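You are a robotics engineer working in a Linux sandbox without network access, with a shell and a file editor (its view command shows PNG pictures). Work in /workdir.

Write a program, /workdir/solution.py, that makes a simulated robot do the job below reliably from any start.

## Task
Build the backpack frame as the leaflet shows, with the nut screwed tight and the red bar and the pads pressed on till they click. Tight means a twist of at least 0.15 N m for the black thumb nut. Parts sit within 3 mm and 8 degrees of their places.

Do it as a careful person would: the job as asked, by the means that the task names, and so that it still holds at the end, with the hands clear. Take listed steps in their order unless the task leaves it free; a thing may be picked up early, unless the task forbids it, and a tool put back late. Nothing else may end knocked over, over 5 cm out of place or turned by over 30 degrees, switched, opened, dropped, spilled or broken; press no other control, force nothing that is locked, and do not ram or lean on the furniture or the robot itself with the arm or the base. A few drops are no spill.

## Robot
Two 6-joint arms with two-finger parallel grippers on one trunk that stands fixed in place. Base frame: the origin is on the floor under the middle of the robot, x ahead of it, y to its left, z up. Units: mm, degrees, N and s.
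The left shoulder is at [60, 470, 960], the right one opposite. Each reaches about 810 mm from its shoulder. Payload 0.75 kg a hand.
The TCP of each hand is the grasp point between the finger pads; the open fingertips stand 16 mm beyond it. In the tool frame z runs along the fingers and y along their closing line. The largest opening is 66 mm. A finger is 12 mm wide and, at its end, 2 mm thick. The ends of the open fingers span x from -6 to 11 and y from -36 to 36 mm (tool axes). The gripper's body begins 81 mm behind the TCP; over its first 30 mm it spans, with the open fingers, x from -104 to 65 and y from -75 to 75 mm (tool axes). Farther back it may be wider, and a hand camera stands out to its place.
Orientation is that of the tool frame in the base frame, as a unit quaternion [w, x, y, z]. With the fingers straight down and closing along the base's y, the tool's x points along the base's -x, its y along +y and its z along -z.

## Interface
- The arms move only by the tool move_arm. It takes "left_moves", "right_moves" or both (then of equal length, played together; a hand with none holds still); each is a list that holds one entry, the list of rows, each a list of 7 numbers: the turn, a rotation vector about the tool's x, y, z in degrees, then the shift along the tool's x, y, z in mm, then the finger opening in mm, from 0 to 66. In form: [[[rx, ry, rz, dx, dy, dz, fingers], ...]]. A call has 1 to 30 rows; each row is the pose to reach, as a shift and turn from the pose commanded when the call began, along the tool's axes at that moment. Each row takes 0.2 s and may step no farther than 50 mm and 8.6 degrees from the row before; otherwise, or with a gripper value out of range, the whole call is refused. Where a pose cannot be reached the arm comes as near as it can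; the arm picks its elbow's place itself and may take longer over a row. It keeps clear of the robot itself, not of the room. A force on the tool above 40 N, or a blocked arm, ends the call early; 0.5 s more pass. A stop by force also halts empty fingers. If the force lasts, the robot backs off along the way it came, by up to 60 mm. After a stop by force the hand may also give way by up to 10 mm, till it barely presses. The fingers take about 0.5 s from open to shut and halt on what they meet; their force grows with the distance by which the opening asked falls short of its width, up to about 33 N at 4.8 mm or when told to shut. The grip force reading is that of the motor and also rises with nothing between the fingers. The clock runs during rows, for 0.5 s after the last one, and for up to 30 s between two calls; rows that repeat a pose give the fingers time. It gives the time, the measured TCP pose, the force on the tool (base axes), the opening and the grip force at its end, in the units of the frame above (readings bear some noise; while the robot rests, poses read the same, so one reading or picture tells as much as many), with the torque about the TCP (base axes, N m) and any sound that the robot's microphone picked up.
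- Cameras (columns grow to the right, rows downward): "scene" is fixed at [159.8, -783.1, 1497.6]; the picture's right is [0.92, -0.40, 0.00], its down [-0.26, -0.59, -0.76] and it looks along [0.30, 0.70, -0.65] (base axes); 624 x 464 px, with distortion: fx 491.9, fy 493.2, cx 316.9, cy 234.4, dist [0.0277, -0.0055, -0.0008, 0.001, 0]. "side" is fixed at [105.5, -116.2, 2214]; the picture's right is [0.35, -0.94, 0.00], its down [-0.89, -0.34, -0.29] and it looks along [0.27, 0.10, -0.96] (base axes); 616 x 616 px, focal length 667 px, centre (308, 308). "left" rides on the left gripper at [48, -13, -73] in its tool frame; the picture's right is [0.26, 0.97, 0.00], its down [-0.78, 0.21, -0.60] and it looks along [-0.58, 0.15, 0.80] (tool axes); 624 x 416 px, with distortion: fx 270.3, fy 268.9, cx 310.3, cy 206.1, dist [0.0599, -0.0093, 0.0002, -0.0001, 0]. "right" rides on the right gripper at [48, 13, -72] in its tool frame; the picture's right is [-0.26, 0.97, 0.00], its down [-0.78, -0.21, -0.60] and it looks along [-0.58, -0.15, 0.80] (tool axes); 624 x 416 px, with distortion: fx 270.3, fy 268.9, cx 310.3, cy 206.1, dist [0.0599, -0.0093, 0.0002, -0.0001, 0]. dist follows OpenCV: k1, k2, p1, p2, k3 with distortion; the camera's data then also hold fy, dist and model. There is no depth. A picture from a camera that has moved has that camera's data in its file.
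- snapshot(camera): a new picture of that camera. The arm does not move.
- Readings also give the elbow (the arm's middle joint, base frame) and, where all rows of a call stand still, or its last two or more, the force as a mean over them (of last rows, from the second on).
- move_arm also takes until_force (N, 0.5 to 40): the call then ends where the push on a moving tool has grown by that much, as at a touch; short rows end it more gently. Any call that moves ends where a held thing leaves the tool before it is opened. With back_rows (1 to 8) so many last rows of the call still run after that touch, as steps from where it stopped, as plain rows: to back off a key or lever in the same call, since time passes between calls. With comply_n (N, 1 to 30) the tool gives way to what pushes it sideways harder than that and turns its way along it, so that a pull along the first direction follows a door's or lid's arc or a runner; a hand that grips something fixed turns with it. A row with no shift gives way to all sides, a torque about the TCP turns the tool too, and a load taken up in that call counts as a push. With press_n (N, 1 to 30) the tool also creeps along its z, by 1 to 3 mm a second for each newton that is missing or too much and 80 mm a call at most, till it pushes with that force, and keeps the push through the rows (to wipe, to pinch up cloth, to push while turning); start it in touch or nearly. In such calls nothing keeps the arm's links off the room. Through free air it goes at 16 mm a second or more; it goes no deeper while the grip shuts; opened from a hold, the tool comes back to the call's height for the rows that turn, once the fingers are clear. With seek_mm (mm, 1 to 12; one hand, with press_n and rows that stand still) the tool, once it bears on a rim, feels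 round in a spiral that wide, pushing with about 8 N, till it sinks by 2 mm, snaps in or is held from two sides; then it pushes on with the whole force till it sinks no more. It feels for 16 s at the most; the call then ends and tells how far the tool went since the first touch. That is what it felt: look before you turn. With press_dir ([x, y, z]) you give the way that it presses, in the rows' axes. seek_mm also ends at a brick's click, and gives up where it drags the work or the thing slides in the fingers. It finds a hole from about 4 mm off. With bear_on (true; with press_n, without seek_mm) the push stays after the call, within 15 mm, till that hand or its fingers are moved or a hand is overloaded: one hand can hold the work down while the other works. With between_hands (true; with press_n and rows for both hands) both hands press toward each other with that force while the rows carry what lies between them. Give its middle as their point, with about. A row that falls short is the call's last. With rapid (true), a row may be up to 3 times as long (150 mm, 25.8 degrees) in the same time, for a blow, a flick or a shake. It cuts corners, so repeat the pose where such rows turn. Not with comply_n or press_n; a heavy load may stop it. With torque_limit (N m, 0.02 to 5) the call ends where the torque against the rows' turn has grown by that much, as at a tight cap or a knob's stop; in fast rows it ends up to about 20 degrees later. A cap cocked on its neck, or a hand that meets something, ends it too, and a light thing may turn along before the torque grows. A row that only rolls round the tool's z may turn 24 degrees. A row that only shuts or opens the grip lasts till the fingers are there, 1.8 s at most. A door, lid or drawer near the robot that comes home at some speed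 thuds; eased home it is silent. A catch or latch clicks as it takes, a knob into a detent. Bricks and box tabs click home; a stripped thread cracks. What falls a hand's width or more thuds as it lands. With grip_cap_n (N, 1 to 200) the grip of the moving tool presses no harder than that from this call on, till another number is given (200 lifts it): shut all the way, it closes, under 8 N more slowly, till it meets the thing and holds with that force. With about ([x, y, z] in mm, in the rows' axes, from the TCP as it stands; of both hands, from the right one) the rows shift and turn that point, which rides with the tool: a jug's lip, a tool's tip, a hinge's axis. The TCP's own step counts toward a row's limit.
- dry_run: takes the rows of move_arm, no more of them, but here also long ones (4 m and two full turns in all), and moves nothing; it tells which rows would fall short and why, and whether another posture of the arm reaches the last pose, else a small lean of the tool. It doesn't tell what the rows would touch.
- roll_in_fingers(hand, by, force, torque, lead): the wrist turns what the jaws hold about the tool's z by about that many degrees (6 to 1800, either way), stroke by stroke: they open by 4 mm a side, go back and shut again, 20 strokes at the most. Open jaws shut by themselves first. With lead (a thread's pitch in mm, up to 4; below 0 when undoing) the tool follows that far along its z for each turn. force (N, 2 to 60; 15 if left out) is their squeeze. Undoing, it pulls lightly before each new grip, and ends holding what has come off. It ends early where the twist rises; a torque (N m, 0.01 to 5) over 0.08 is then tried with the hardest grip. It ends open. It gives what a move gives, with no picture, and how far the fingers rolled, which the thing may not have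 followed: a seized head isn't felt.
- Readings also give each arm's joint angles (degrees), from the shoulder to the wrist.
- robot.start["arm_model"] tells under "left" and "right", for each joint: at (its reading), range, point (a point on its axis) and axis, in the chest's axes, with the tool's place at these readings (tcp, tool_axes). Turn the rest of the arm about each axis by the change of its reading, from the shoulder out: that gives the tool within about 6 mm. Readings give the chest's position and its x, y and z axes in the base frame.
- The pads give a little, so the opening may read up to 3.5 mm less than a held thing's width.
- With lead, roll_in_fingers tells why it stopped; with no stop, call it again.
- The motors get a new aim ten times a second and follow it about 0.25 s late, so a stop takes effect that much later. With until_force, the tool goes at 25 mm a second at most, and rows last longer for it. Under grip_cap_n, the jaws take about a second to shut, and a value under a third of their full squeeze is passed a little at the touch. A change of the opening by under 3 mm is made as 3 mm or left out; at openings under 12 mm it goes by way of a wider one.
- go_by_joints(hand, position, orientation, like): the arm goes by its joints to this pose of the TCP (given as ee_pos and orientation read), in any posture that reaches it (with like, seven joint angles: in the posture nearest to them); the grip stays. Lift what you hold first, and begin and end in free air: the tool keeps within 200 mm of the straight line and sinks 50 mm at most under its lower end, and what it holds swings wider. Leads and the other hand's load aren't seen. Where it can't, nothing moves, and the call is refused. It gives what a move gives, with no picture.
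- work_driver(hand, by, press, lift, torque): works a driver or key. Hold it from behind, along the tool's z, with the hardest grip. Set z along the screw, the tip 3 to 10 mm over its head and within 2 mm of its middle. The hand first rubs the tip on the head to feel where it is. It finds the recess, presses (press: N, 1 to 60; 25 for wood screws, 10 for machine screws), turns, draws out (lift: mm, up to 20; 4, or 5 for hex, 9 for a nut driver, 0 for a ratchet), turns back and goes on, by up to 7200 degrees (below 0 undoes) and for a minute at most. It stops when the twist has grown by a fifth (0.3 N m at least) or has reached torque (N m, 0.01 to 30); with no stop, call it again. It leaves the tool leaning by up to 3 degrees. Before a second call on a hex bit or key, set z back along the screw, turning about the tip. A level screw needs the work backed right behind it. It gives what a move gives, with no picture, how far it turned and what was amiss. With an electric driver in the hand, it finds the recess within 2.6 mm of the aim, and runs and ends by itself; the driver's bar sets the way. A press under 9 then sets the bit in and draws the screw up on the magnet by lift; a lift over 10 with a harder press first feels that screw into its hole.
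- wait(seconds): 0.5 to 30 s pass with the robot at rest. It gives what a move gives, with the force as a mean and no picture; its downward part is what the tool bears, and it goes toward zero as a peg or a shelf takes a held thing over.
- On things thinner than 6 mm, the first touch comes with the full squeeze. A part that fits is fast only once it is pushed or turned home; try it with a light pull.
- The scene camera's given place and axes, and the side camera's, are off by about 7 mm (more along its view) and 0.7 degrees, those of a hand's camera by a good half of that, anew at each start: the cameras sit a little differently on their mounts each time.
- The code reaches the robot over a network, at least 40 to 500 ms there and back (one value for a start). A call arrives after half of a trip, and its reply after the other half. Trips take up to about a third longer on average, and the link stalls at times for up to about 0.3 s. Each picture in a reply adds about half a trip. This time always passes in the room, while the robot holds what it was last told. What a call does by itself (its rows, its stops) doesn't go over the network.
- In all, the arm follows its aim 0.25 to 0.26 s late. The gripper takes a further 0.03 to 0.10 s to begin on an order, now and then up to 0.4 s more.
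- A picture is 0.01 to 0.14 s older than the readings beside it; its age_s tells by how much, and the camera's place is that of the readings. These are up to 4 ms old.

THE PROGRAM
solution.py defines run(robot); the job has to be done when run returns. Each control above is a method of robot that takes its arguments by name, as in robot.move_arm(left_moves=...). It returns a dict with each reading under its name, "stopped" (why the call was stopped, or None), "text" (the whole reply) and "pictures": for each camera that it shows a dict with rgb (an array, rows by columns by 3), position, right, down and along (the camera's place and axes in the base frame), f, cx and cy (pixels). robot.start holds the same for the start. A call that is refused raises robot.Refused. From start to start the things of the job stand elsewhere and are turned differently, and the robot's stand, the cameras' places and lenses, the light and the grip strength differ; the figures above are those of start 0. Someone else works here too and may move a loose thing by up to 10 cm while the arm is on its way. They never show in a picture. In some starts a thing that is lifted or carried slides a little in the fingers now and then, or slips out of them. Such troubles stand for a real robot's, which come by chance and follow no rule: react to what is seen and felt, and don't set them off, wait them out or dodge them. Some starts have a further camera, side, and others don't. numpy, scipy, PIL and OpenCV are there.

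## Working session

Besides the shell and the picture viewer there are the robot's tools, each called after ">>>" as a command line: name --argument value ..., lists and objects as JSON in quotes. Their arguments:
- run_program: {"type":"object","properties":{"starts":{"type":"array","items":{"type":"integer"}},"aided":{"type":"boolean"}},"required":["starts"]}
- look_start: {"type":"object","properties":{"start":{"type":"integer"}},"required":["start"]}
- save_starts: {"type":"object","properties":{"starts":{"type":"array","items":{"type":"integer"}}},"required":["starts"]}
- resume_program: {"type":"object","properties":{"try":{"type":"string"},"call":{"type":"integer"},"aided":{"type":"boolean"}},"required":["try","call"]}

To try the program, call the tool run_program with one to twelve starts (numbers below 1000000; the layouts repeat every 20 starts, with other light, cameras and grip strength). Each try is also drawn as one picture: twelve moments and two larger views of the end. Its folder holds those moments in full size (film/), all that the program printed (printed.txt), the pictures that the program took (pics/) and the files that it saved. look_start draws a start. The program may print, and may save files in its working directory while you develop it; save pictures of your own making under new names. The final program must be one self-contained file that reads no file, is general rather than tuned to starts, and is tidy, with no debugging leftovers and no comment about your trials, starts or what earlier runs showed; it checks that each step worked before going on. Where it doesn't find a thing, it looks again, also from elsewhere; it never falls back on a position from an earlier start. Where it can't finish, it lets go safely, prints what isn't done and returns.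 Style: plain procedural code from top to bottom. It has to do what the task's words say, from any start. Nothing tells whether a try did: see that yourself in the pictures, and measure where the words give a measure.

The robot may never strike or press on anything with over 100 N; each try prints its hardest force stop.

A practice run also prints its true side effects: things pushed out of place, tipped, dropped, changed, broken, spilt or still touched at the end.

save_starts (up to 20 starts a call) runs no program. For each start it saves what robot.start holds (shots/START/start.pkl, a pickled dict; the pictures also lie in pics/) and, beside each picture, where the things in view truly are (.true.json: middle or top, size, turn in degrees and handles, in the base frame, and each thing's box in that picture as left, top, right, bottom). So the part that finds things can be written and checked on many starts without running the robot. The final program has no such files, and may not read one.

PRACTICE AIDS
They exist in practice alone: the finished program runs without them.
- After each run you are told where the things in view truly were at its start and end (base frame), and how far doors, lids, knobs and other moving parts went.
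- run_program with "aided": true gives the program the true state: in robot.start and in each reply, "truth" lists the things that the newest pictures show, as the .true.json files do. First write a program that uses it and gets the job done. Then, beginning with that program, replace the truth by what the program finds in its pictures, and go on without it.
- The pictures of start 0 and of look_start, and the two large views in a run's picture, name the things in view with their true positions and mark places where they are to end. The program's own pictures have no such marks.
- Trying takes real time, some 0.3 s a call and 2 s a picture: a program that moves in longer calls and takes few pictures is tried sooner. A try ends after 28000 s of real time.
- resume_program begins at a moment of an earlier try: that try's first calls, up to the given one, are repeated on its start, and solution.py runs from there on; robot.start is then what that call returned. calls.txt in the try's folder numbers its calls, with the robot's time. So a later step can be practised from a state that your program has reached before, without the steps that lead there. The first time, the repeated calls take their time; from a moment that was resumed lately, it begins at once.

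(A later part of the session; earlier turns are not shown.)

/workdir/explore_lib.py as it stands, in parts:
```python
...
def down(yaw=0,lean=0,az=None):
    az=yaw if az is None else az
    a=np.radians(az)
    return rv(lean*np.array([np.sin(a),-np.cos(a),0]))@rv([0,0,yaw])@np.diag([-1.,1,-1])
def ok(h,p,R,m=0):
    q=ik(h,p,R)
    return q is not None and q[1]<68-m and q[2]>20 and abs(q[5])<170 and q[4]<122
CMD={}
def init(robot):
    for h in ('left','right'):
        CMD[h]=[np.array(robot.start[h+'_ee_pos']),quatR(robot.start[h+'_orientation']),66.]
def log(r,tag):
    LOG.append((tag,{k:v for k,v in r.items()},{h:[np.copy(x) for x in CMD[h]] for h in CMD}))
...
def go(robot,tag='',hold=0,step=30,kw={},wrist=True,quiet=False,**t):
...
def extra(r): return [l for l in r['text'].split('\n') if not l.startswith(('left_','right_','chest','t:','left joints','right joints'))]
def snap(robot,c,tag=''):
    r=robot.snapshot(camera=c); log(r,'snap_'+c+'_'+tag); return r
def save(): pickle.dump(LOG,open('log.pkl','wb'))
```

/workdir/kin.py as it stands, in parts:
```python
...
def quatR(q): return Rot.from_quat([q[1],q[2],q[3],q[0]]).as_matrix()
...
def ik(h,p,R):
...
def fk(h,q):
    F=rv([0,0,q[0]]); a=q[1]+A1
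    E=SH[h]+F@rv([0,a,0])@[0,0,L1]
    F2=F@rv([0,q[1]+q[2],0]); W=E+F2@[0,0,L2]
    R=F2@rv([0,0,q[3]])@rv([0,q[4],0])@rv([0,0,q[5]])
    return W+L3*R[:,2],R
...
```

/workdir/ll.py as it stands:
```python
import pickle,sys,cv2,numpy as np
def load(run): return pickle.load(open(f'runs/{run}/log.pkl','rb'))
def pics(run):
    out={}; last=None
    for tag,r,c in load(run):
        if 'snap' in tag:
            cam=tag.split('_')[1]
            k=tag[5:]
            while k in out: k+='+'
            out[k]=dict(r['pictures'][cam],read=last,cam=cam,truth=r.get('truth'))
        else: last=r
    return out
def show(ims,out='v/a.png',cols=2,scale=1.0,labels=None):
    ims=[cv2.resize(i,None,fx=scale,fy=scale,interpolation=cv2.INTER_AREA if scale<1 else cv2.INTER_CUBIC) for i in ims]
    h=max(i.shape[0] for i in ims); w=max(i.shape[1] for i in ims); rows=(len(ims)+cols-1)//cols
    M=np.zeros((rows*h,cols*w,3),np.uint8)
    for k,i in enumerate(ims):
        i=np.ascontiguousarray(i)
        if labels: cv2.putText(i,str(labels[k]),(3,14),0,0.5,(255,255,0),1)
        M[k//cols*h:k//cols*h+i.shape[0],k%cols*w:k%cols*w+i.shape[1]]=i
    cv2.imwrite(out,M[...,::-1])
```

```bash
cd /workdir; python3 - <<'E'
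from ll import *
from kin import *
np.set_printoptions(suppress=True,linewidth=170,precision=2,floatmode='fixed')
for s in range(20):
    d=pickle.load(open(f'shots/{s}/start.pkl','rb'))
    o=[]
    for h in('left','right'):
        p=d['pictures'][h]; R=quatR(d[h+'_orientation'])
        Rc=R.T@np.array([p['right'],p['down'],p['along']]).T
        o.append(f"{R.T@(p['position']-d[h+'_ee_pos'])} {Rc[:,2]} f{p['f']} {p['cx']} {p['cy']} k{p['dist'][0]} {p['rgb'].shape[:2]}")
    if s%3==0: print(s,*o)
# rectified top view from the side camera
for s in (9,):
  for nm in ('scene',):
    d=pickle.load(open(f'shots/{s}/start.pkl','rb')); p=d['pictures'][nm]
    u,v=np.meshgrid(np.arange(-180,180,.25),np.arange(-110,110,.25))
    P=np.stack([470+v,30-u,743+0*u],-1)-p['position']
    c=P@np.array([p['right'],p['down'],p['along']]).T
    uv,_=cv2.projectPoints(c.reshape(-1,3),np.zeros(3),np.zeros(3),np.array([[p['f'],0,p['cx']],[0,p.get('fy',p['f']),p['cy']],[0,0,1]]),np.array(p.get('dist',np.zeros(5))))
    im=cv2.remap(p['rgb'],uv.reshape(*u.shape,2).astype(np.float32),None,cv2.INTER_CUBIC)
    for x in range(-150,151,50): cv2.line(im,((x+180)*4,0),((x+180)*4,880),(255,0,0),1)
    for y in (-90,-50,0,50,90): cv2.line(im,(0,(y+110)*4),(1440,(y+110)*4),(255,0,0),1)
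    show([im],cols=1,scale=0.7)
E
```

```text
0 [ 48.88 -11.56 -73.19] [-0.58  0.15  0.80] f270.3 310.3 206.1 k0.0599 (416, 624) [ 48.48  12.93 -72.92] [-0.58 -0.15  0.80] f270.3 310.3 206.1 k0.0599 (416, 624)
3 [ 48.26 -11.26 -73.09] [-0.58  0.15  0.80] f270.3 310.3 206.1 k0.0599 (416, 624) [ 48.50  13.12 -72.83] [-0.58 -0.15  0.80] f270.3 310.3 206.1 k0.0599 (416, 624)
6 [ 49.38 -13.06 -73.29] [-0.58  0.15  0.80] f270.3 310.3 206.1 k0.0599 (416, 624) [ 48.51  12.72 -73.02] [-0.58 -0.15  0.80] f270.3 310.3 206.1 k0.0599 (416, 624)
9 [ 48.87 -13.51 -73.13] [-0.58  0.16  0.80] f270.3 310.3 206.1 k0.0599 (416, 624) [ 48.26  12.41 -72.97] [-0.58 -0.15  0.80] f270.3 310.3 206.1 k0.0599 (416, 624)
12 [ 47.43 -11.95 -73.26] [-0.58  0.15  0.80] f270.3 310.3 206.1 k0.0599 (416, 624) [ 48.15  13.16 -73.01] [-0.58 -0.15  0.80] f270.3 310.3 206.1 k0.0599 (416, 624)
15 [ 49.08 -13.91 -72.97] [-0.58  0.15  0.80] f270.3 310.3 206.1 k0.0599 (416, 624) [ 48.28  12.16 -73.20] [-0.58 -0.15  0.80] f270.3 310.3 206.1 k0.0599 (416, 624)
18 [ 48.25 -13.95 -73.15] [-0.58  0.15  0.80] f270.3 310.3 206.1 k0.0599 (416, 624) [ 48.13  12.53 -72.63] [-0.58 -0.15  0.80] f270.3 310.3 206.1 k0.0599 (416, 624)
```

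View /workdir/v/a.png

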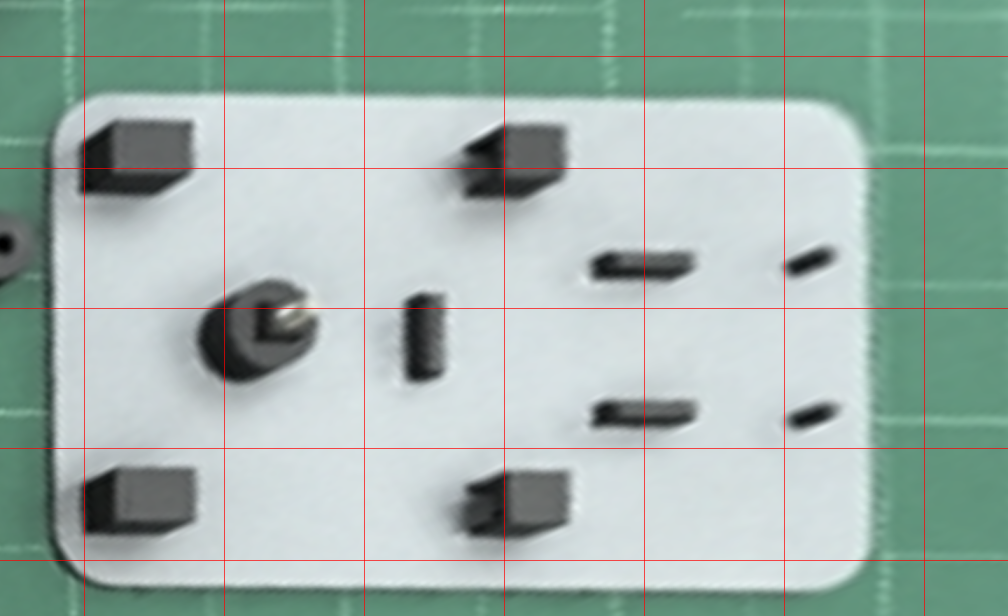

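```bash
mkdir -p /workdir/src; cd /workdir; cat > vis0.py <<'E'
import numpy as np, cv2
from scipy.spatial import ConvexHull
from scipy.spatial.transform import Rotation

def turn(v): return Rotation.from_rotvec(v, degrees=True).as_matrix()
def pose(p=(0,0,0), R=None):
    T=np.eye(4); T[:3,3]=p
    if R is not None: T[:3,:3]=R
    return T
def inv(T): return pose(-T[:3,:3].T@T[:3,3], T[:3,:3].T)
def apply(T,P): return np.asarray(P,float)@T[:3,:3].T+T[:3,3]
def twist(x): return pose(x[:3],turn(x[3:]))
def untwist(T): return np.r_[T[:3,3],Rotation.from_matrix(T[:3,:3]).as_rotvec(degrees=True)]
def ring(a,b,r,z,at=(0,0),n=6):
    t=np.radians(np.linspace(0,90,n+1)) if r>0 else np.zeros(1)
    out=[]
    for k,(sx,sy) in enumerate(((1,1),(-1,1),(-1,-1),(1,-1))):
        w=t+k*np.pi/2
        out.append(np.c_[at[0]+sx*(a/2-r)+r*np.cos(w),at[1]+sy*(b/2-r)+r*np.sin(w),np.full(len(w),z)])
    return np.vstack(out)
def disc(d,z,at=(0,0),n=24):
    w=np.arange(n)*2*np.pi/n
    return np.c_[at[0]+d/2*np.cos(w),at[1]+d/2*np.sin(w),np.full(n,z)]
def solid(look,*rings):
    V=np.vstack(rings); H=ConvexHull(V); E=[];N=[]
    for i,(tri,nb) in enumerate(zip(H.simplices,H.neighbors)):
        for k in range(3):
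            j=nb[k]
            if j>i and H.equations[i,:3]@H.equations[j,:3]<0.99999:
                E.append(np.delete(tri,k)); N.append([H.equations[i,:3],H.equations[j,:3]])
    return dict(look=look,V=V,idx=np.array(E),edges=V[np.array(E)],normals=np.array(N),planes=np.unique(H.equations.round(5),axis=0))
def mark(look,V,up=(0,0,1)):
    V=np.asarray(V,float); idx=np.c_[np.arange(len(V)),np.roll(np.arange(len(V)),-1)]
    E=V[idx]; d=E[:,1]-E[:,0]; keep=np.linalg.norm(d,axis=1)>1e-6
    out=np.cross(d[keep],up); out/=np.linalg.norm(out,axis=1,keepdims=True)
    out*=np.sign(((E[keep,0]-V.mean(0))*out).sum(1))[:,None]
    return dict(look=look,V=V,idx=idx[keep],edges=E[keep],out=out,up=np.array(up,float))
def project(cam,P):
    x=P[...,0]/P[...,2]; y=P[...,1]/P[...,2]; k1,k2,p1,p2,k3=cam['dist']
    r=np.minimum(x*x+y*y,3.0); g=1+r*(k1+r*(k2+r*k3))
    return np.stack([cam['f']*(x*g+2*p1*x*y+p2*(r+2*x*x))+cam['cx'],cam['fy']*(y*g+p1*(r+2*y*y)+2*p2*x*y)+cam['cy']],-1)
def hits(s,eye,P):
    """entry distance (1 = at P) of the rays eye->P into solid s; inf where they miss"""
    n,d=s['planes'][:,:3],s['planes'][:,3]
    a=eye@n.T+d; b=(P-eye)@n.T
    with np.errstate(divide='ignore',invalid='ignore'):
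        t=-a/b
    t0=np.where(b<0,t,0).max(1); t1=np.where(b>0,t,np.inf).min(1)
    return np.where(t0<t1,t0,np.inf)
def make_view(p):
    v=dict(p); v.setdefault('fy',v['f']); v['dist']=np.array(v.get('dist',np.zeros(5)),float)
    v['told']=pose(p['position'],Rotation.from_matrix(np.array([p['right'],p['down'],p['along']]).T).as_matrix())
    im=p['rgb'].astype(np.float32); R,G,B=im[...,0],im[...,1],im[...,2]; Y=(R+G+B)/3
    v['maps']=dict(dark=-Y,light=R,red=R-G,white=G,teal=B-R,hole=R-B,copper=R-B,pad=-G,steel=Y)
    v['scale']=float(np.percentile(Y,90))
    return v
def outline(view,body,T,gap=5.0,blocks=()):
    """sample points on the visible outline of body at T (camera<-body)"""
    eye=inv(T)[:3,3]; S=[]
    for k,s in enumerate(body):
        if s['look'] is None: continue
        E=s['edges']
        if 'planes' in s:
            side=((eye-E[:,0])[:,None]*s['normals']).sum(2)
            m=side[:,0]*side[:,1]<0; out=s['normals'][m].sum(1)
        else:
            m=np.full(len(E),(eye-E[0,0])@s['up']>0); out=s['out'][m]
        if not m.any(): continue
        e=np.flatnonzero(m); E=E[m]
        C=apply(T,E); z=np.maximum(C[...,2],25); 
        L=np.linalg.norm(C[:,0,:2]/z[:,:1]-C[:,1,:2]/z[:,1:],axis=1)*view['f']
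        L=np.minimum(L,900)
        n=np.maximum(np.round(L/gap),1).astype(int)
        i=np.repeat(np.arange(len(E)),n); t=(np.concatenate([np.arange(j) for j in n])+.5)/n[i]
        t=t*z[i,0]/(t*z[i,0]+(1-t)*z[i,1])
        S.append(np.c_[E[i,0]+t[:,None]*(E[i,1]-E[i,0]),E[i,1]-E[i,0],out[i],np.minimum(L/n/gap,1)[i],np.full(len(i),k),e[i],t])
    if not S: return None
    S=np.vstack(S); C=apply(T,S[:,:3]); S=S[C[:,2]>20]; C=C[C[:,2]>20]
    uv=project(view,C); h,w=view['rgb'].shape[:2]
    m=(uv[:,0]>4)&(uv[:,0]<w-5)&(uv[:,1]>4)&(uv[:,1]<h-5)
    if 'mask' in view:
        m[m]&=view['mask'][uv[m,1].astype(int),uv[m,0].astype(int)]==0
    S,C,uv=S[m],C[m],uv[m]
    P=S[:,:3]; d=S[:,3:6]/np.linalg.norm(S[:,3:6],axis=1,keepdims=True)
    side=np.cross(d,P-eye); side/=np.linalg.norm(side,axis=1,keepdims=True)+1e-9
    side*=np.sign((side*S[:,6:9]).sum(1))[:,None]
    beyond=P+side*(C[:,2:]*2.5/view['f'])
    m=np.ones(len(S),bool); own=S[:,10].astype(int); looks=np.array([str(s['look']) for s in body])[own]
    for k,s in enumerate(body):
        if 'planes' in s:
            t=hits(s,eye,beyond)
            m&=(own==k)|~((t<0.98)|(np.isfinite(t)&(looks==s['look'])))
    for other,To in blocks:
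        X=inv(To)@T
        for s in other:
            if 'planes' in s:
                for Q in (beyond,2*P-beyond):
                    t=hits(s,apply(X,eye),apply(X,Q))
                    m&=~((t<1)|(np.isfinite(t)&(looks==s['look'])))
    tan=project(view,apply(T,P+0.1*d))-uv; nrm=np.c_[tan[:,1],-tan[:,0]]; nrm/=np.linalg.norm(nrm,axis=1,keepdims=True)+1e-12
    nrm*=np.sign((nrm*(project(view,apply(T,beyond))-uv)).sum(1))[:,None]
    return dict(P=P[m],uv=uv[m],n=nrm[m],w=S[m,9],look=looks[m],own=own[m],edge=S[m,11].astype(int),t=S[m,12])
def sample(img,uv):
    uv=uv.astype(np.float32); sh=uv.shape[:-1]; uv=uv.reshape(sh[0],-1,2)
    return cv2.remap(img,uv,None,cv2.INTER_LINEAR,borderMode=cv2.BORDER_REPLICATE).reshape(sh+img.shape[2:])
def slopes(view,o,reach):
    s=np.arange(-reach-2,reach+2.01,0.5); tan=np.c_[-o['n'][:,1],o['n'][:,0]]
    uv=o['uv'][:,None,None]+s[None,:,None,None]*o['n'][:,None,None]+np.array([-1,0,1])[None,None,:,None]*tan[:,None,None]
    prof=np.zeros(uv.shape[:2],np.float32)
    for look in set(o['look']):
        m=o['look']==look; prof[m]=sample(view['maps'][look],uv[m]).mean(2)
    g=(prof[:,:-4]+prof[:,1:-3]-prof[:,3:-1]-prof[:,4:])/2/view['scale']
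    return s[2:-2],g
def find_edges(view,o,reach):
    s,g=slopes(view,o,reach)
    peak=np.zeros_like(g); peak[:,1:-1]=np.where((g[:,1:-1]>=g[:,:-2])&(g[:,1:-1]>g[:,2:]),g[:,1:-1],0)
    k=np.clip(np.argmax(np.sqrt(np.maximum(peak,0))*np.exp(-0.5*(s/reach)**2),1),1,len(s)-2); i=np.arange(len(k))
    a,b,c=g[i,k-1],g[i,k],g[i,k+1]
    off=s[k]+0.25*np.clip((a-c)/np.minimum(a-2*b+c,-1e-9),-1,1)
    return off,np.clip((peak[i,k]-0.02)/0.08,0,1)
def jacobian(view,o,T,F):
    """pixels along the normal per unit of twist about the frame F (camera<-frame)"""
    C=apply(T,o['P']); J=[]; base=project(view,C)
    for k in range(6):
        x=np.zeros(6); x[k]=0.01
        J.append(((project(view,apply(F@twist(x)@inv(F),C))-base)*o['n']).sum(1)/0.01)
    return np.array(J).T
def fit(view,body,T0,F,sigma,reaches=(8,5,3,2,2),blocks=(),x=None):
    x=np.zeros(6) if x is None else x.copy(); W=np.diag(1/np.square(sigma)); res=None
    for reach in reaches:
        T=F@twist(x)@inv(F)@T0; o=outline(view,body,T,blocks=blocks)
        if o is None or len(o['P'])<8: return None
        off,q=find_edges(view,o,reach); J=jacobian(view,o,T,F@twist(x)); dx=np.zeros(6)
        Rr=twist(x)[:3,:3].T; J=np.c_[J[:,:3]@Rr,J[:,3:]@Rr]
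        for c in (reach,reach/2,reach/3,reach/3):
            r=off-J@dx; w=q*o['w']/(1+(r/c)**2)**2/max(reach/2,1)**2
            H=J.T@(w[:,None]*J)+W
            dx=np.linalg.solve(H,J.T@(w*off)-W@x)
        x+=dx; r=off-J@dx
        good=(np.abs(r)<1.0)*q*o['w']
        res=dict(T=F@twist(x)@inv(F)@T0,x=x,share=good.sum()/o['w'].sum(),n=good.sum(),H=H,o=o,off=off,r=r,q=q,rms=np.sqrt((good*r*r).sum()/(good.sum()+1e-9)))
    return res
def coarse(view,body,T0,F,sigma,blocks=(),tries=1500,keep=4):
    """best starting twists, by trying many against blurred edges"""
    o=outline(view,body,T0,gap=7,blocks=blocks)
    if o is None or len(o['P'])<8: return []
    J=jacobian(view,o,T0,F); rng=np.random.default_rng(0)
    reach=int(np.clip(2.5*np.sqrt(((J*sigma)**2).sum(1)).max(),6,70))
    s,g=slopes(view,o,reach); g=np.clip(g,0,0.25).astype(np.float32)
    X=rng.normal(size=(tries,6))*sigma; i=np.arange(len(g))
    for blur,spread in ((5,.35),(3,.15),(2,.07),(1,0)):
        gb=cv2.GaussianBlur(cv2.dilate(g,np.ones((1,2*blur+1))),(0,1),blur*1.5,sigmaY=0)
        k=np.clip(np.round((X@J.T-s[0])*2).astype(int),0,len(s)-1)
        sc=(gb[i,k]*o['w']).sum(1)/o['w'].sum()-0.001*((X/sigma)**2).sum(1)
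        best=X[np.argsort(-sc)[:25]]
        X=np.repeat(best,tries//25,0); X=X+rng.normal(size=X.shape)*sigma*spread*(rng.random((len(X),1)))
    return best[:keep]
def draw(view,res,im=None,k=1):
    if im is None: im=cv2.resize((255*(view['rgb']/255.)**0.7).astype(np.uint8),None,fx=k,fy=k,interpolation=cv2.INTER_CUBIC)
    if res is None: return im
    o=res['o']; uv=project(view,apply(res['T'],o['P']))
    for p,r,q in zip(uv,res['r'],res['q']):
        c=(0,255,0) if abs(r)<1 and q>.3 else (255,0,0)
        cv2.circle(im,(int((p[0]+.5)*k*8-4),int((p[1]+.5)*k*8-4)),int(5+2*k),c,-1,cv2.LINE_AA,3)
    return im
E
cat > cal_sheet.py <<'E'
from vis0 import *
from ll import *
from kin import quatR
np.set_printoptions(suppress=True,linewidth=170,precision=2,floatmode='fixed')
PAR=dict(th=3.,cr=20.,p0=-140.,p1=-112.,pv=62.,pw=20.,ph=15.,l0=1.5,l1=24.,lw=20.,lh=15.,bu=-80.,bd=32.,bh=13.,ru=-17.5,rl=30.,rw=6.,rh=8.,su=64.,sv=27.,gu=122.,gv=28.,gd=7.,gh=11.,gt=5.,gc=1.5)
def sheet(p):
    g=type('P',(),p); B=[mark('light',ring(300,180,g.cr,0))]
    box=lambda a,b,h,at: solid('dark',ring(a,b,0,0,at),ring(a,b,0,h,at))
    for s in(-1,1):
        B+=[box(g.p1-g.p0,g.pw,g.ph,((g.p0+g.p1)/2,s*g.pv)),box(g.l1-g.l0,g.lw,g.lh,((g.l0+g.l1)/2,s*g.pv)),box(g.rl,g.rw,g.rh,(g.su,s*g.sv)),
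            solid('dark',disc(g.gd,0,(g.gu,s*g.gv),12),disc(g.gd,g.gh-g.gc,(g.gu,s*g.gv),12),disc(g.gt,g.gh,(g.gu,s*g.gv),12))]
    B+=[box(g.rw,g.rl,g.rh,(g.ru,0)),solid('dark',disc(g.bd,0,(g.bu,0)),disc(g.bd,g.bh,(g.bu,0))),solid(None,disc(12,13,(g.bu,0),8),disc(9,28,(g.bu,0),8))]
    return B
def fmask(view):
    Y=cv2.GaussianBlur(view['rgb'].astype(np.float32).max(2),(0,0),1)
    m=np.zeros(Y.shape,np.uint8)
    polys=[[(225,135),(228,170),(95,416),(0,416),(0,165)],[(395,178),(624,295),(624,416),(420,416),(382,205)]] if view['cam']=='left' else [[(405,110),(624,108),(624,416),(555,416),(405,145)],[(222,158),(236,186),(195,416),(0,416),(0,265)]]
    for p in polys: cv2.fillPoly(m,[np.array(p)],1)
    return m
if __name__=='__main__':
    P=pics('004_start10'); Ts=pose([470,30,743],turn([0,0,-90]))
    keys=[f'right_{i}' for i in range(14)]+[f'left_{i}' for i in range(9)]
    B=sheet(PAR); out={}; ims=[]
    for k in keys:
        v=make_view(P[k]); v['mask']=fmask(v); h=v['cam']
        tool=pose(v['read'][h+'_ee_pos'],quatR(v['read'][h+'_orientation']))
        T0=inv(v['told'])@Ts; F=inv(v['told'])@tool; sg=np.array([6,6,6,3,3,3.])
        rs=[fit(v,B,T0,F,sg,x=x) for x in coarse(v,B,T0,F,sg)]
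        r=max([r for r in rs if r],key=lambda r:r['n'])
        print(k,r['x'],round(r['share'],2),int(r['n']),round(r['rms'],2)); out[k]=r['T']; ims.append(draw(v,r))
    pickle.dump(out,open('sheetT.pkl','wb'))
    show(ims[::2],cols=4,scale=0.75,labels=keys[::2])
E
time python3 cal_sheet.py
```

```text
right_0 [ 4.05  2.64 -5.21 -0.43  1.69  1.39] 0.84 165 0.42
right_1 [ 3.66  2.54 -3.89 -1.12  0.60  1.55] 0.8 191 0.34
right_2 [ 5.25  3.11 -3.66 -1.25 -0.31  1.35] 0.71 270 0.33
right_3 [ 2.69  2.93 -3.84 -1.08 -0.10  1.51] 0.74 203 0.42
right_4 [ 0.14  2.31 -2.86 -0.85 -0.29  1.59] 0.7 177 0.43
right_5 [-0.22  2.35 -2.95 -0.78  0.56  1.63] 0.76 99 0.34
right_6 [ 1.94  2.45 -3.92 -1.14 -0.55  1.56] 0.81 157 0.38
right_7 [ 0.16  7.16  0.22 -1.84  0.27  1.04] 0.69 126 0.33
right_8 [ 8.67  6.45 -4.72 -0.43  1.51  0.89] 0.67 152 0.25
right_9 [ 8.63  6.54 -3.69 -0.92  1.52  0.79] 0.91 158 0.23
right_10 [ 8.25  7.29 -2.78 -0.86  1.32  1.33] 0.82 133 0.35
right_11 [-0.16 -2.15 -3.42  0.36 -0.88  0.96] 0.69 202 0.35
right_12 [-2.16  3.51 -2.96 -0.98 -0.86  0.93] 0.8 200 0.37
right_13 [ 6.99  5.65 -4.61 -0.66  1.79  0.55] 0.84 74 0.36
left_0 [ 4.36  6.01  0.77 -1.40  0.11 -0.61] 0.86 221 0.39
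left_1 [ 4.06 -2.02 -0.72 -0.27  1.40 -0.03] 0.79 234 0.44
left_2 [ 0.35 -6.23 -0.77  0.36  2.01 -0.60] 0.72 294 0.36
left_3 [ 2.18  6.17 -0.55 -1.64 -0.19 -0.18] 0.59 153 0.34
left_4 [ 2.18  5.92 -0.41 -1.80  0.13 -0.29] 0.73 152 0.28
left_5 [ 0.09  4.46 -3.57 -0.90  0.14  0.02] 0.8 238 0.31
left_6 [-3.22 -8.27 -2.10  1.35  1.06  0.16] 0.81 186 0.42
left_7 [-11.52  -5.08  -1.33   1.86  -0.35  -0.33] 0.79 242 0.31
left_8 [-2.85 -8.57 -2.73  1.25  1.07 -0.43] 0.92 190 0.38
real	0m2.761s
user	0m4.809s
sys	0m0.188s
```

View /workdir/v/a.png

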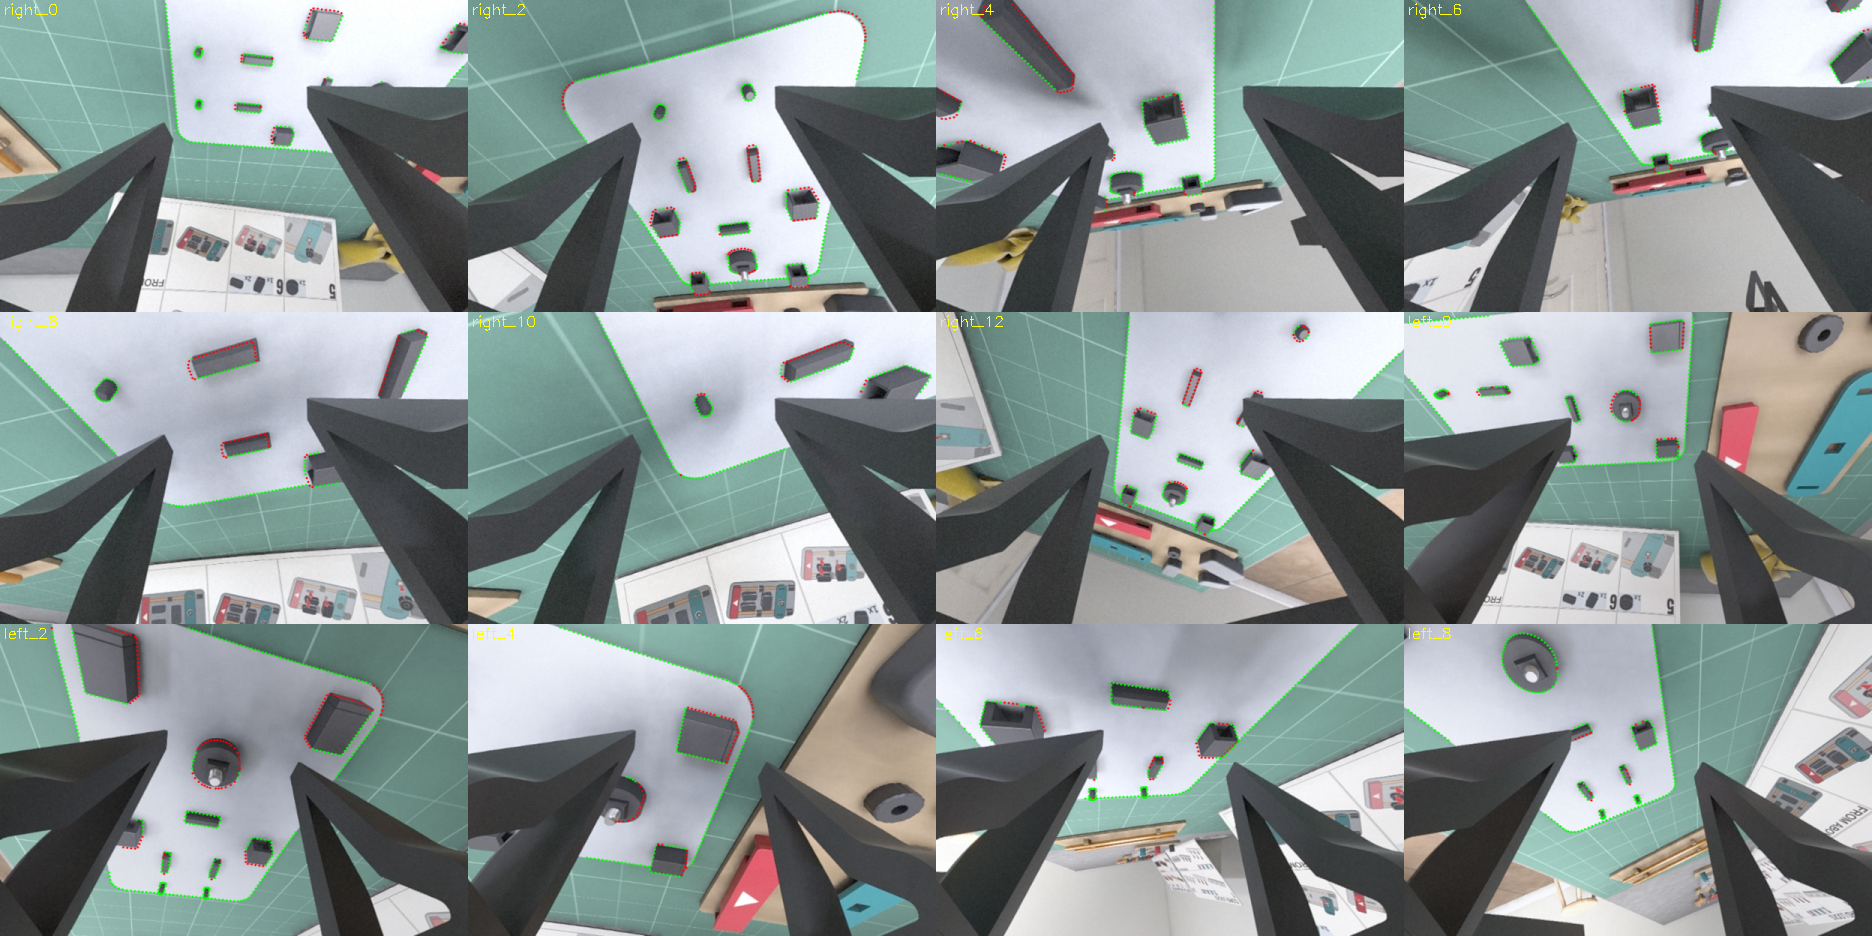

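```bash
cd /workdir; cat > ba.py <<'E'
from vis0 import *
def pts(B0,B,o):
    P=np.zeros((len(o['t']),3))
    for k in set(o['own']):
        m=o['own']==k; E=B[k]['V'][B0[k]['idx'][o['edge'][m]]]
        P[m]=E[:,0]+o['t'][m,None]*(E[:,1]-E[:,0])
    return P
def bundle(make,par,free,items,reaches=(6,4,3,3,2,2,2),psig=3.0):
    """items: list of dict(view,T,[F,sigma,T0,blocks])"""
    par=dict(par)
    for it in items: it.setdefault('x',np.zeros(6)); it.setdefault('T0',it['T']); it.setdefault('F',it['T']); it.setdefault('sigma',np.array([20,20,20,10,10,10.]))
    for reach in reaches:
        B0=make(par); Bs=[make({**par,k:par[k]+0.02}) for k in free]; D=[]
        for it in items:
            v=it['view']; T=it['T']; o=outline(v,B0,T,blocks=it.get('blocks',())); off,q=find_edges(v,o,reach)
            J=jacobian(v,o,T,it['F']@twist(it['x'])); Rr=twist(it['x'])[:3,:3].T; J=np.c_[J[:,:3]@Rr,J[:,3:]@Rr]
            base=project(v,apply(T,o['P']))
            Js=np.array([((project(v,apply(T,pts(B0,B,o)))-base)*o['n']).sum(1)/0.02 for B in Bs]).T
            D.append([J,Js,off,q*o['w'],off.copy(),o,q])
        n=len(free); N=n+6*len(items)
        for c in (reach,reach/2,reach/3,reach/3):
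            H=np.zeros((N,N)); b=np.zeros(N); H[:n,:n]=np.eye(n)/psig**2
            for i,(J,Js,off,q,r,o,_) in enumerate(D):
                w=q/(1+(r/c)**2)**2; A=np.c_[Js,J]; ix=np.r_[np.arange(n),n+6*i+np.arange(6)]
                H[np.ix_(ix,ix)]+=A.T@(w[:,None]*A); b[ix]+=A.T@(w*off)
                W=1/items[i]['sigma']**2; H[ix[n:],ix[n:]]+=W; b[ix[n:]]-=W*items[i]['x']
            dx=np.linalg.solve(H,b)
            for i,d in enumerate(D): d[4]=d[2]-d[1]@dx[:n]-d[0]@dx[n+6*i:n+6*i+6]
        for k,d in zip(free,dx): par[k]+=d
        for i,it in enumerate(items):
            it['x']=it['x']+dx[n+6*i:n+6*i+6]; it['T']=it['F']@twist(it['x'])@inv(it['F'])@it['T0']; it['res']=dict(T=it['T'],o=D[i][5],r=D[i][4],q=D[i][6])
    r=np.concatenate([d[4] for d in D]); print('inl',np.mean(abs(r)<1).round(3),'rms',np.sqrt(np.mean(r[abs(r)<1]**2)).round(3))
    sd=np.sqrt(np.diag(np.linalg.inv(H)))[:n]*.5
    print(', '.join(f'{k}={par[k]:.2f}({s:.2f})' for k,s in zip(free,sd)))
    return par
E
cat > t.py <<'E'
from cal_sheet import *
from ba import *
P=pics('004_start10'); Ts=pickle.load(open('sheetT.pkl','rb')); items=[]
for k,T in Ts.items():
    v=make_view(P[k]); v['mask']=fmask(v); items.append(dict(view=v,T=T))
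def sheet2(p):
    B=sheet(p)
    for k in(1,2,5,6):
        s=B[k]; E=s['edges']; m=~((np.abs(E[:,:,2]).max(1)<.01)&(np.abs(E[:,0,0]-E[:,1,0])<.01))
        for a in('edges','idx','normals'): s[a]=s[a][m]
    return B
par=bundle(sheet2,PAR,[k for k in PAR if k!='th'],items)
pickle.dump((par,{k:it['T'] for k,it in zip(Ts,items)}),open('sheetT2.pkl','wb'))
ims=[]
for i,(x,y) in ((4,(240,100)),(5,(100,90)),(5,(260,100)),(7,(90,100)),(16,(230,120)),(16,(400,70)),(17,(420,0)),(9,(270,50))):
    im=draw(items[i]['view'],items[i]['res'],k=4); ims.append(im[y*4:y*4+440,x*4:x*4+460])
show(ims,cols=4)
E
python3 t.py
```

```text
inl 0.985 rms 0.229
cr=22.04(0.08), p0=-141.16(0.04), p1=-112.25(0.03), pv=62.13(0.01), pw=19.33(0.04), ph=15.01(0.05), l0=0.10(0.05), l1=21.81(0.05), lw=19.29(0.03), lh=15.01(0.03), bu=-82.18(0.04), bd=31.92(0.04), bh=13.16(0.06), ru=-18.05(0.04), rl=29.87(0.04), rw=7.62(0.03), rh=6.90(0.04), su=61.97(0.04), sv=27.09(0.02), gu=122.10(0.04), gv=28.01(0.03), gd=6.85(0.04), gh=10.92(0.25), gt=4.71(0.57), gc=1.41(0.27)
```

View /workdir/v/a.png

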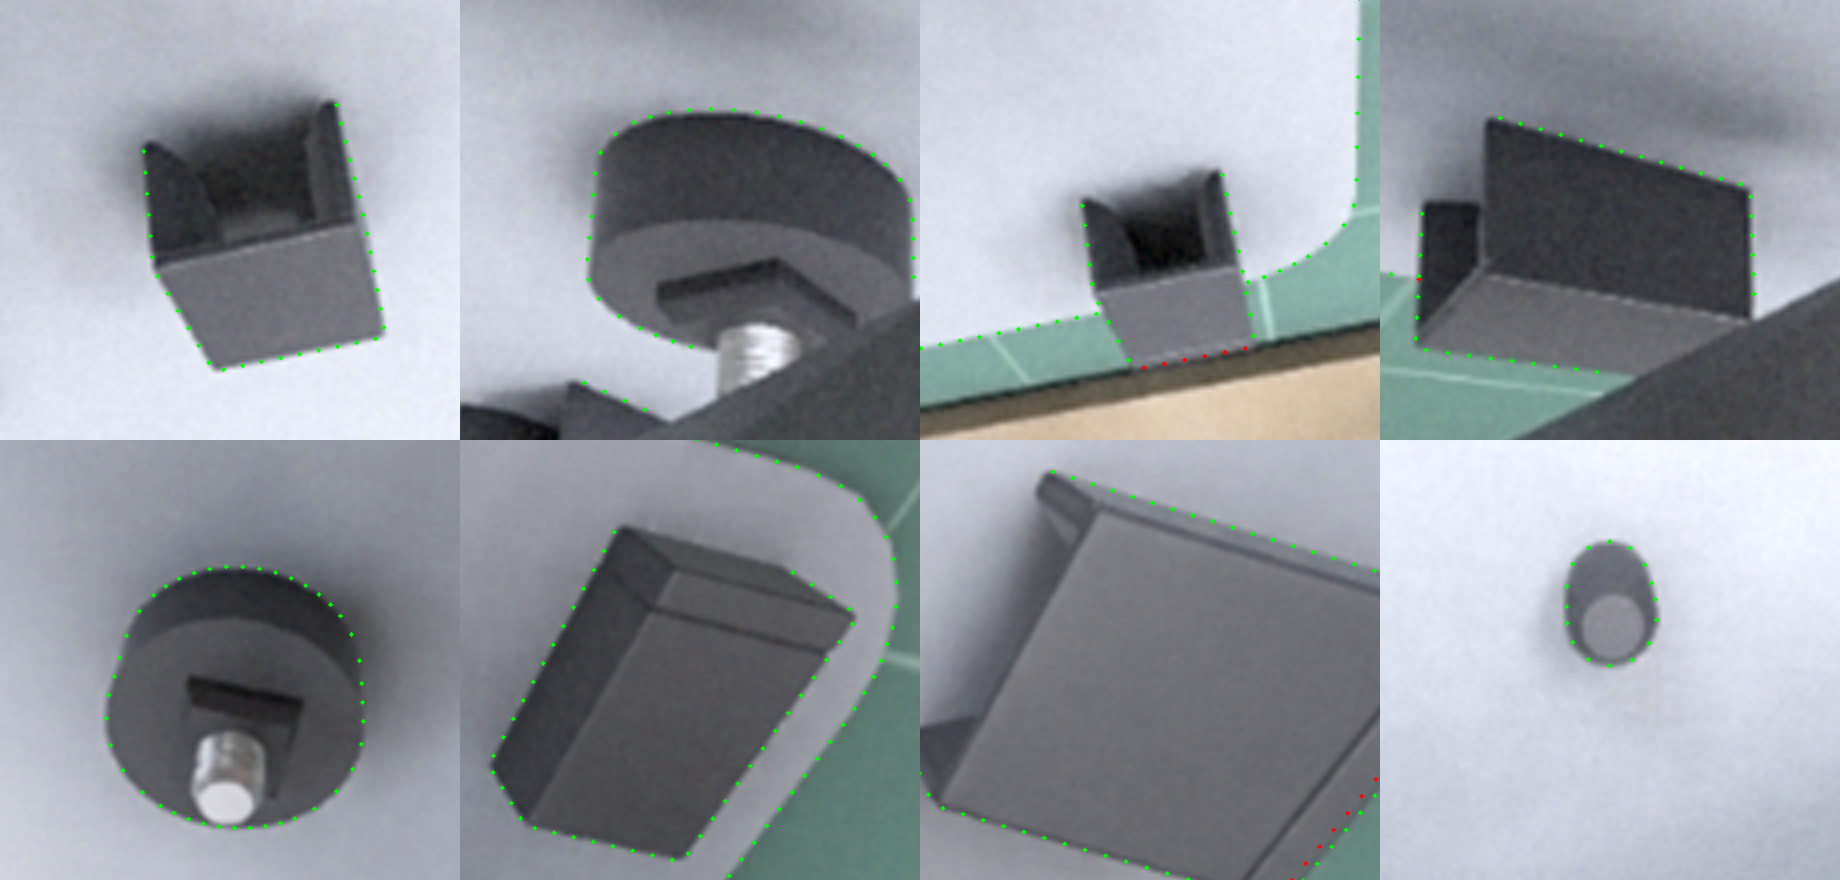

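```bash
cd /workdir; cat > t.py <<'E'
from cal_sheet import *
from kin import *
from scipy.optimize import least_squares
P=pics('004_start10'); par,TS=pickle.load(open('sheetT2.pkl','rb')); Ts=pose([470,30,743],turn([0,0,-90]))
for h in('right','left'):
    D=[]
    for k,T in TS.items():
        if not k.startswith(h): continue
        v=make_view(P[k]); tool=pose(v['read'][h+'_ee_pos'],quatR(v['read'][h+'_orientation']))
        M=inv(tool)@v['told']; D.append((tool,v['told'],Ts@inv(T),M,np.array(v['read'][h+'_force'])))
    M=twist(np.mean([untwist(d[3]) for d in D],0)); print(untwist(M))
    def res(x,pr=False):
        out=[]
        for tool,told,cam,_,f in D:
            tl=told@inv(M); q=ik(h,tl[:3,3],tl[:3,:3]); p,R=fk(h,q+x[6:12])
            C=pose(p+x[12:15],R)@twist(x[:6]); Tt=cam@inv(M)
            e=np.r_[Tt[:3,3]-C[:3,3],Rotation.from_matrix(Tt[:3,:3]@C[:3,:3].T).as_rotvec(degrees=True)]
            if pr:
                Tt=Tt@inv(twist(x[:6])); qq=ik(h,Tt[:3,3],Tt[:3,:3]); print(q.round(0),e,qq-q,f)
            out.append(e*[1,1,1,4,4,4])
        return np.r_[np.concatenate(out),x[:6]/[3,3,3,.4,.4,.4]*.5,x[6:12]/3*.5,x[12:15]/use]
    for use in (0.01,):
        s=least_squares(res,np.zeros(15)); print(h,s.x); res(s.x,True)
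E
python3 t.py
```

```text
[ 48.52  12.79 -73.10 -25.68 -33.35 100.83]
right [-5.26 -1.43  4.50  0.09 -0.17 -0.01 -0.06 -0.50  0.89 -1.14 -0.89 -0.68 -0.00 -0.00 -0.00]
[49.00 41.00 59.00 -2.00 77.00 29.00] [-3.81  3.54  0.68  0.02 -0.13  0.37] [ 0.52 -0.59  0.94 -1.25 -0.94 -0.46] [-5.80 -8.70 -0.20]
[ 48.00  51.00  50.00   4.00  65.00 -14.00] [-2.97  2.42 -0.24  0.04 -0.02  0.40] [ 0.29 -0.57  1.08 -1.11 -1.06 -0.76] [-7.80 -8.90  0.30]
[ 42.00  51.00  59.00   1.00  70.00 -48.00] [-0.97  3.30  0.47 -0.02 -0.05  0.31] [ 0.28 -0.20  0.21 -1.19 -0.54 -0.64] [ 4.20  3.90 -0.60]
[ 49.00  50.00  66.00   8.00  58.00 -45.00] [-1.21  2.46 -0.26 -0.06 -0.02  0.31] [ 0.22 -0.20  0.35 -1.23 -0.61 -0.65] [ 8.20  8.60 -2.50]
[ 47.00  47.00  77.00  33.00  39.00 -65.00] [-0.94  1.34 -0.87 -0.05 -0.10  0.23] [ 0.13 -0.31  0.70 -1.26 -0.92 -0.68] [ 7.00  6.60 -5.20]
[ 52.00  58.00  54.00  31.00  44.00 -56.00] [-2.12  0.91 -1.31 -0.16 -0.10  0.23] [ 0.18 -0.42  0.94 -1.34 -0.98 -0.63] [-6.90 -8.40  1.70]
[ 35.00  62.00  46.00  35.00  56.00 -70.00] [-1.52  1.25 -0.08  0.02 -0.36  0.23] [ 0.16 -0.79  1.52 -1.10 -1.45 -1.07] [-10.80  -6.90   3.40]
[ 50.00  54.00  66.00  19.00  23.00 -25.00] [ 2.57 -4.68 -1.54 -0.01 -0.17 -0.38] [-0.46 -0.74  1.79 -0.81 -1.62 -1.18] [ 8.10  8.60 -5.70]
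[50.00 57.00 50.00 -8.00 66.00 53.00] [ 0.35 -2.47 -0.41 -0.03 -0.03 -0.36] [-0.21 -0.86  1.69 -1.25 -1.29 -0.38] [-8.00 -9.60  2.10]
[43.00 53.00 61.00  0.00 67.00 43.00] [ 0.91 -2.19  0.42  0.12 -0.06 -0.38] [-0.31 -0.81  1.43 -1.09 -1.25 -0.57] [ 9.70  8.40 -4.40]
[40.00 46.00 76.00  3.00 40.00 38.00] [ 1.05 -3.38  0.41  0.03 -0.12 -0.35] [-0.36 -0.82  1.48 -1.23 -1.27 -0.58] [ 9.20  6.80 -3.80]
[  44.00   50.00   61.00    1.00   53.00 -136.00] [ 2.54 -0.74  0.72 -0.08 -0.14 -0.41] [-0.20 -0.30  0.37 -1.41 -0.61 -0.31] [-7.50 -7.20  0.80]
[ 44.00  46.00  58.00   1.00  61.00 -76.00] [ 2.95 -1.64  0.91 -0.09 -0.07 -0.28] [-0.32 -0.31  0.35 -1.27 -0.54 -0.64] [-6.70 -7.80  0.10]
[41.00 29.00 89.00  1.00 63.00 40.00] [ 0.78 -1.46  0.87  0.27 -0.14 -0.43] [-0.31 -0.79  1.22 -1.01 -1.20 -0.57] [ 6.00  5.30 -2.30]
[ 48.41 -13.34 -73.18 -31.10 -23.98  72.42]
left [ 4.92 -0.25 -2.04 -0.10 -0.08  0.03  0.56  0.92 -1.04 -1.60 -1.33  1.86  0.00 -0.00 -0.00]
[-43.00  28.00  81.00   2.00  67.00 -23.00] [-1.11 -0.23 -0.69 -0.01 -0.11 -0.04] [ 0.43  0.78 -0.66 -1.52 -1.66  1.74] [-7.60  7.10 -1.10]
[-41.00  38.00  75.00  -5.00  54.00  21.00] [-0.60 -0.78  0.03 -0.00 -0.01 -0.01] [ 0.45  0.92 -1.05 -1.56 -1.35  1.74] [-8.50  6.20  1.30]
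[-39.00  46.00  70.00   0.00  64.00  51.00] [ 0.07 -0.48  0.64  0.08  0.00  0.02] [ 0.50  0.96 -1.26 -1.53 -1.11  1.75] [-9.90  6.80  0.40]
[-43.00  41.00  83.00   3.00  48.00 -44.00] [ 0.45 -0.37  0.44 -0.02 -0.05 -0.03] [ 0.56  0.94 -1.17 -1.58 -1.27  1.88] [ 8.10 -6.90 -4.20]
[-42.00  37.00  90.00   0.00  54.00 -42.00] [ 0.39  0.16 -0.19 -0.01 -0.13  0.06] [ 0.57  0.91 -0.97 -1.51 -1.50  1.76] [ 6.80 -6.40 -4.30]
[-54.00  39.00  89.00  13.00  29.00 -64.00] [ 0.39  1.16 -0.64  0.11  0.11 -0.09] [ 0.70  0.93 -0.96 -1.87 -1.31  2.30] [-4.60  6.30  2.40]
[-43.00  42.00  83.00 -18.00  27.00  61.00] [0.08 0.56 0.07 0.07 0.05 0.14] [ 0.58  0.87 -1.00 -1.39 -1.28  1.57] [-7.30  6.30  2.20]
[-39.00  42.00  78.00  -1.00  51.00 132.00] [ 1.06  0.08  0.25  0.03  0.04 -0.02] [ 0.64  1.06 -1.38 -1.62 -1.08  1.96] [-7.70  7.50  0.60]
[-40.00  38.00  73.00  -2.00  49.00  81.00] [-0.18 -0.44  0.00  0.02  0.03 -0.02] [ 0.51  0.96 -1.13 -1.59 -1.26  1.82] [-7.70  6.50  0.50]
```

```bash
cd /workdir; cat explore_lib.py > solution.py; cat >> solution.py <<'E'
def quat(R):
    q=Rot.from_matrix(R).as_quat(); return [float(q[3]),*map(float,q[:3])]
def jump(robot,h,p,R):
    r=robot.go_by_joints(hand=h,position=[float(x) for x in p],orientation=quat(R)); CMD[h][0]=np.array(p,float); CMD[h][1]=R; log(r,'jump'); print('jump',np.array(r[h+'_ee_pos'])-p,extra(r),r['t']); return r
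def run(robot):
    init(robot)
    X,Y,_=[t for t in robot.start['truth'] if 'sheet' in t['name']][0]['centre']
    rng=np.random.default_rng(int(X+Y))
    jump(robot,'left',[380,400,950],down(0)); jump(robot,'right',[380,-300,950],down(0))
    for h,sg in(('right',-1),('left',1)):
        n=0
        while n<16:
            p=np.array([X+rng.uniform(-150,60),Y+sg*rng.uniform(-40,330),rng.uniform(830,930)])
            d=np.array([X,Y])-p[:2]+rng.normal(size=2)*20; yaw=np.degrees(np.arctan2(d[1],d[0]))
            if np.linalg.norm(d)<60: yaw=rng.uniform(-150,150)
            R=down(yaw,rng.uniform(0,25),-sg*rng.uniform(0,90))
            if not ok(h,p,R,3) or abs(ik(h,p,R)[5])>140 or abs(ik(h,p,R)[5]-ik(h,*CMD[h][:2])[5])>150: continue
            go(robot,f'V{n}',quiet=True,**{h:(p,R)}); snap(robot,h,f'v{n}'); n+=1
        p=np.array([X-90,Y+sg*100,830.]); R=down(-sg*90,20,-sg*50)
        go(robot,'f',quiet=True,**{h:(p+[0,0,40],down(-sg*45))})
        for w in(66,48,34,24,10,0):
            go(robot,'f',hold=2,quiet=True,**{h:(p,R,w)}); snap(robot,h,f'f{w}')
        p=np.array([440,sg*110.,860]); R=down(0,10,-sg*45)
        go(robot,'s',quiet=True,**{h:(p,R,66)})
        for ax,st,n in((2,2,6),(2,-2,12),(2,4,8),(2,-4,5),(0,1,6),(0,-1,9),(1,1,6),(1,-1,9),(1,10,2),(0,-10,2),(2,-10,3),(0,10,2)):
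            for k in range(n):
                p=p+st*np.eye(3)[ax]; go(robot,'step',quiet=True,**{h:(p,R)})
            log(robot.wait(seconds=1.5),'wait')
        go(robot,'park',quiet=True,**{h:([380,sg*400,950],down(0))})
    save()
E
```

```text
(no output)
```

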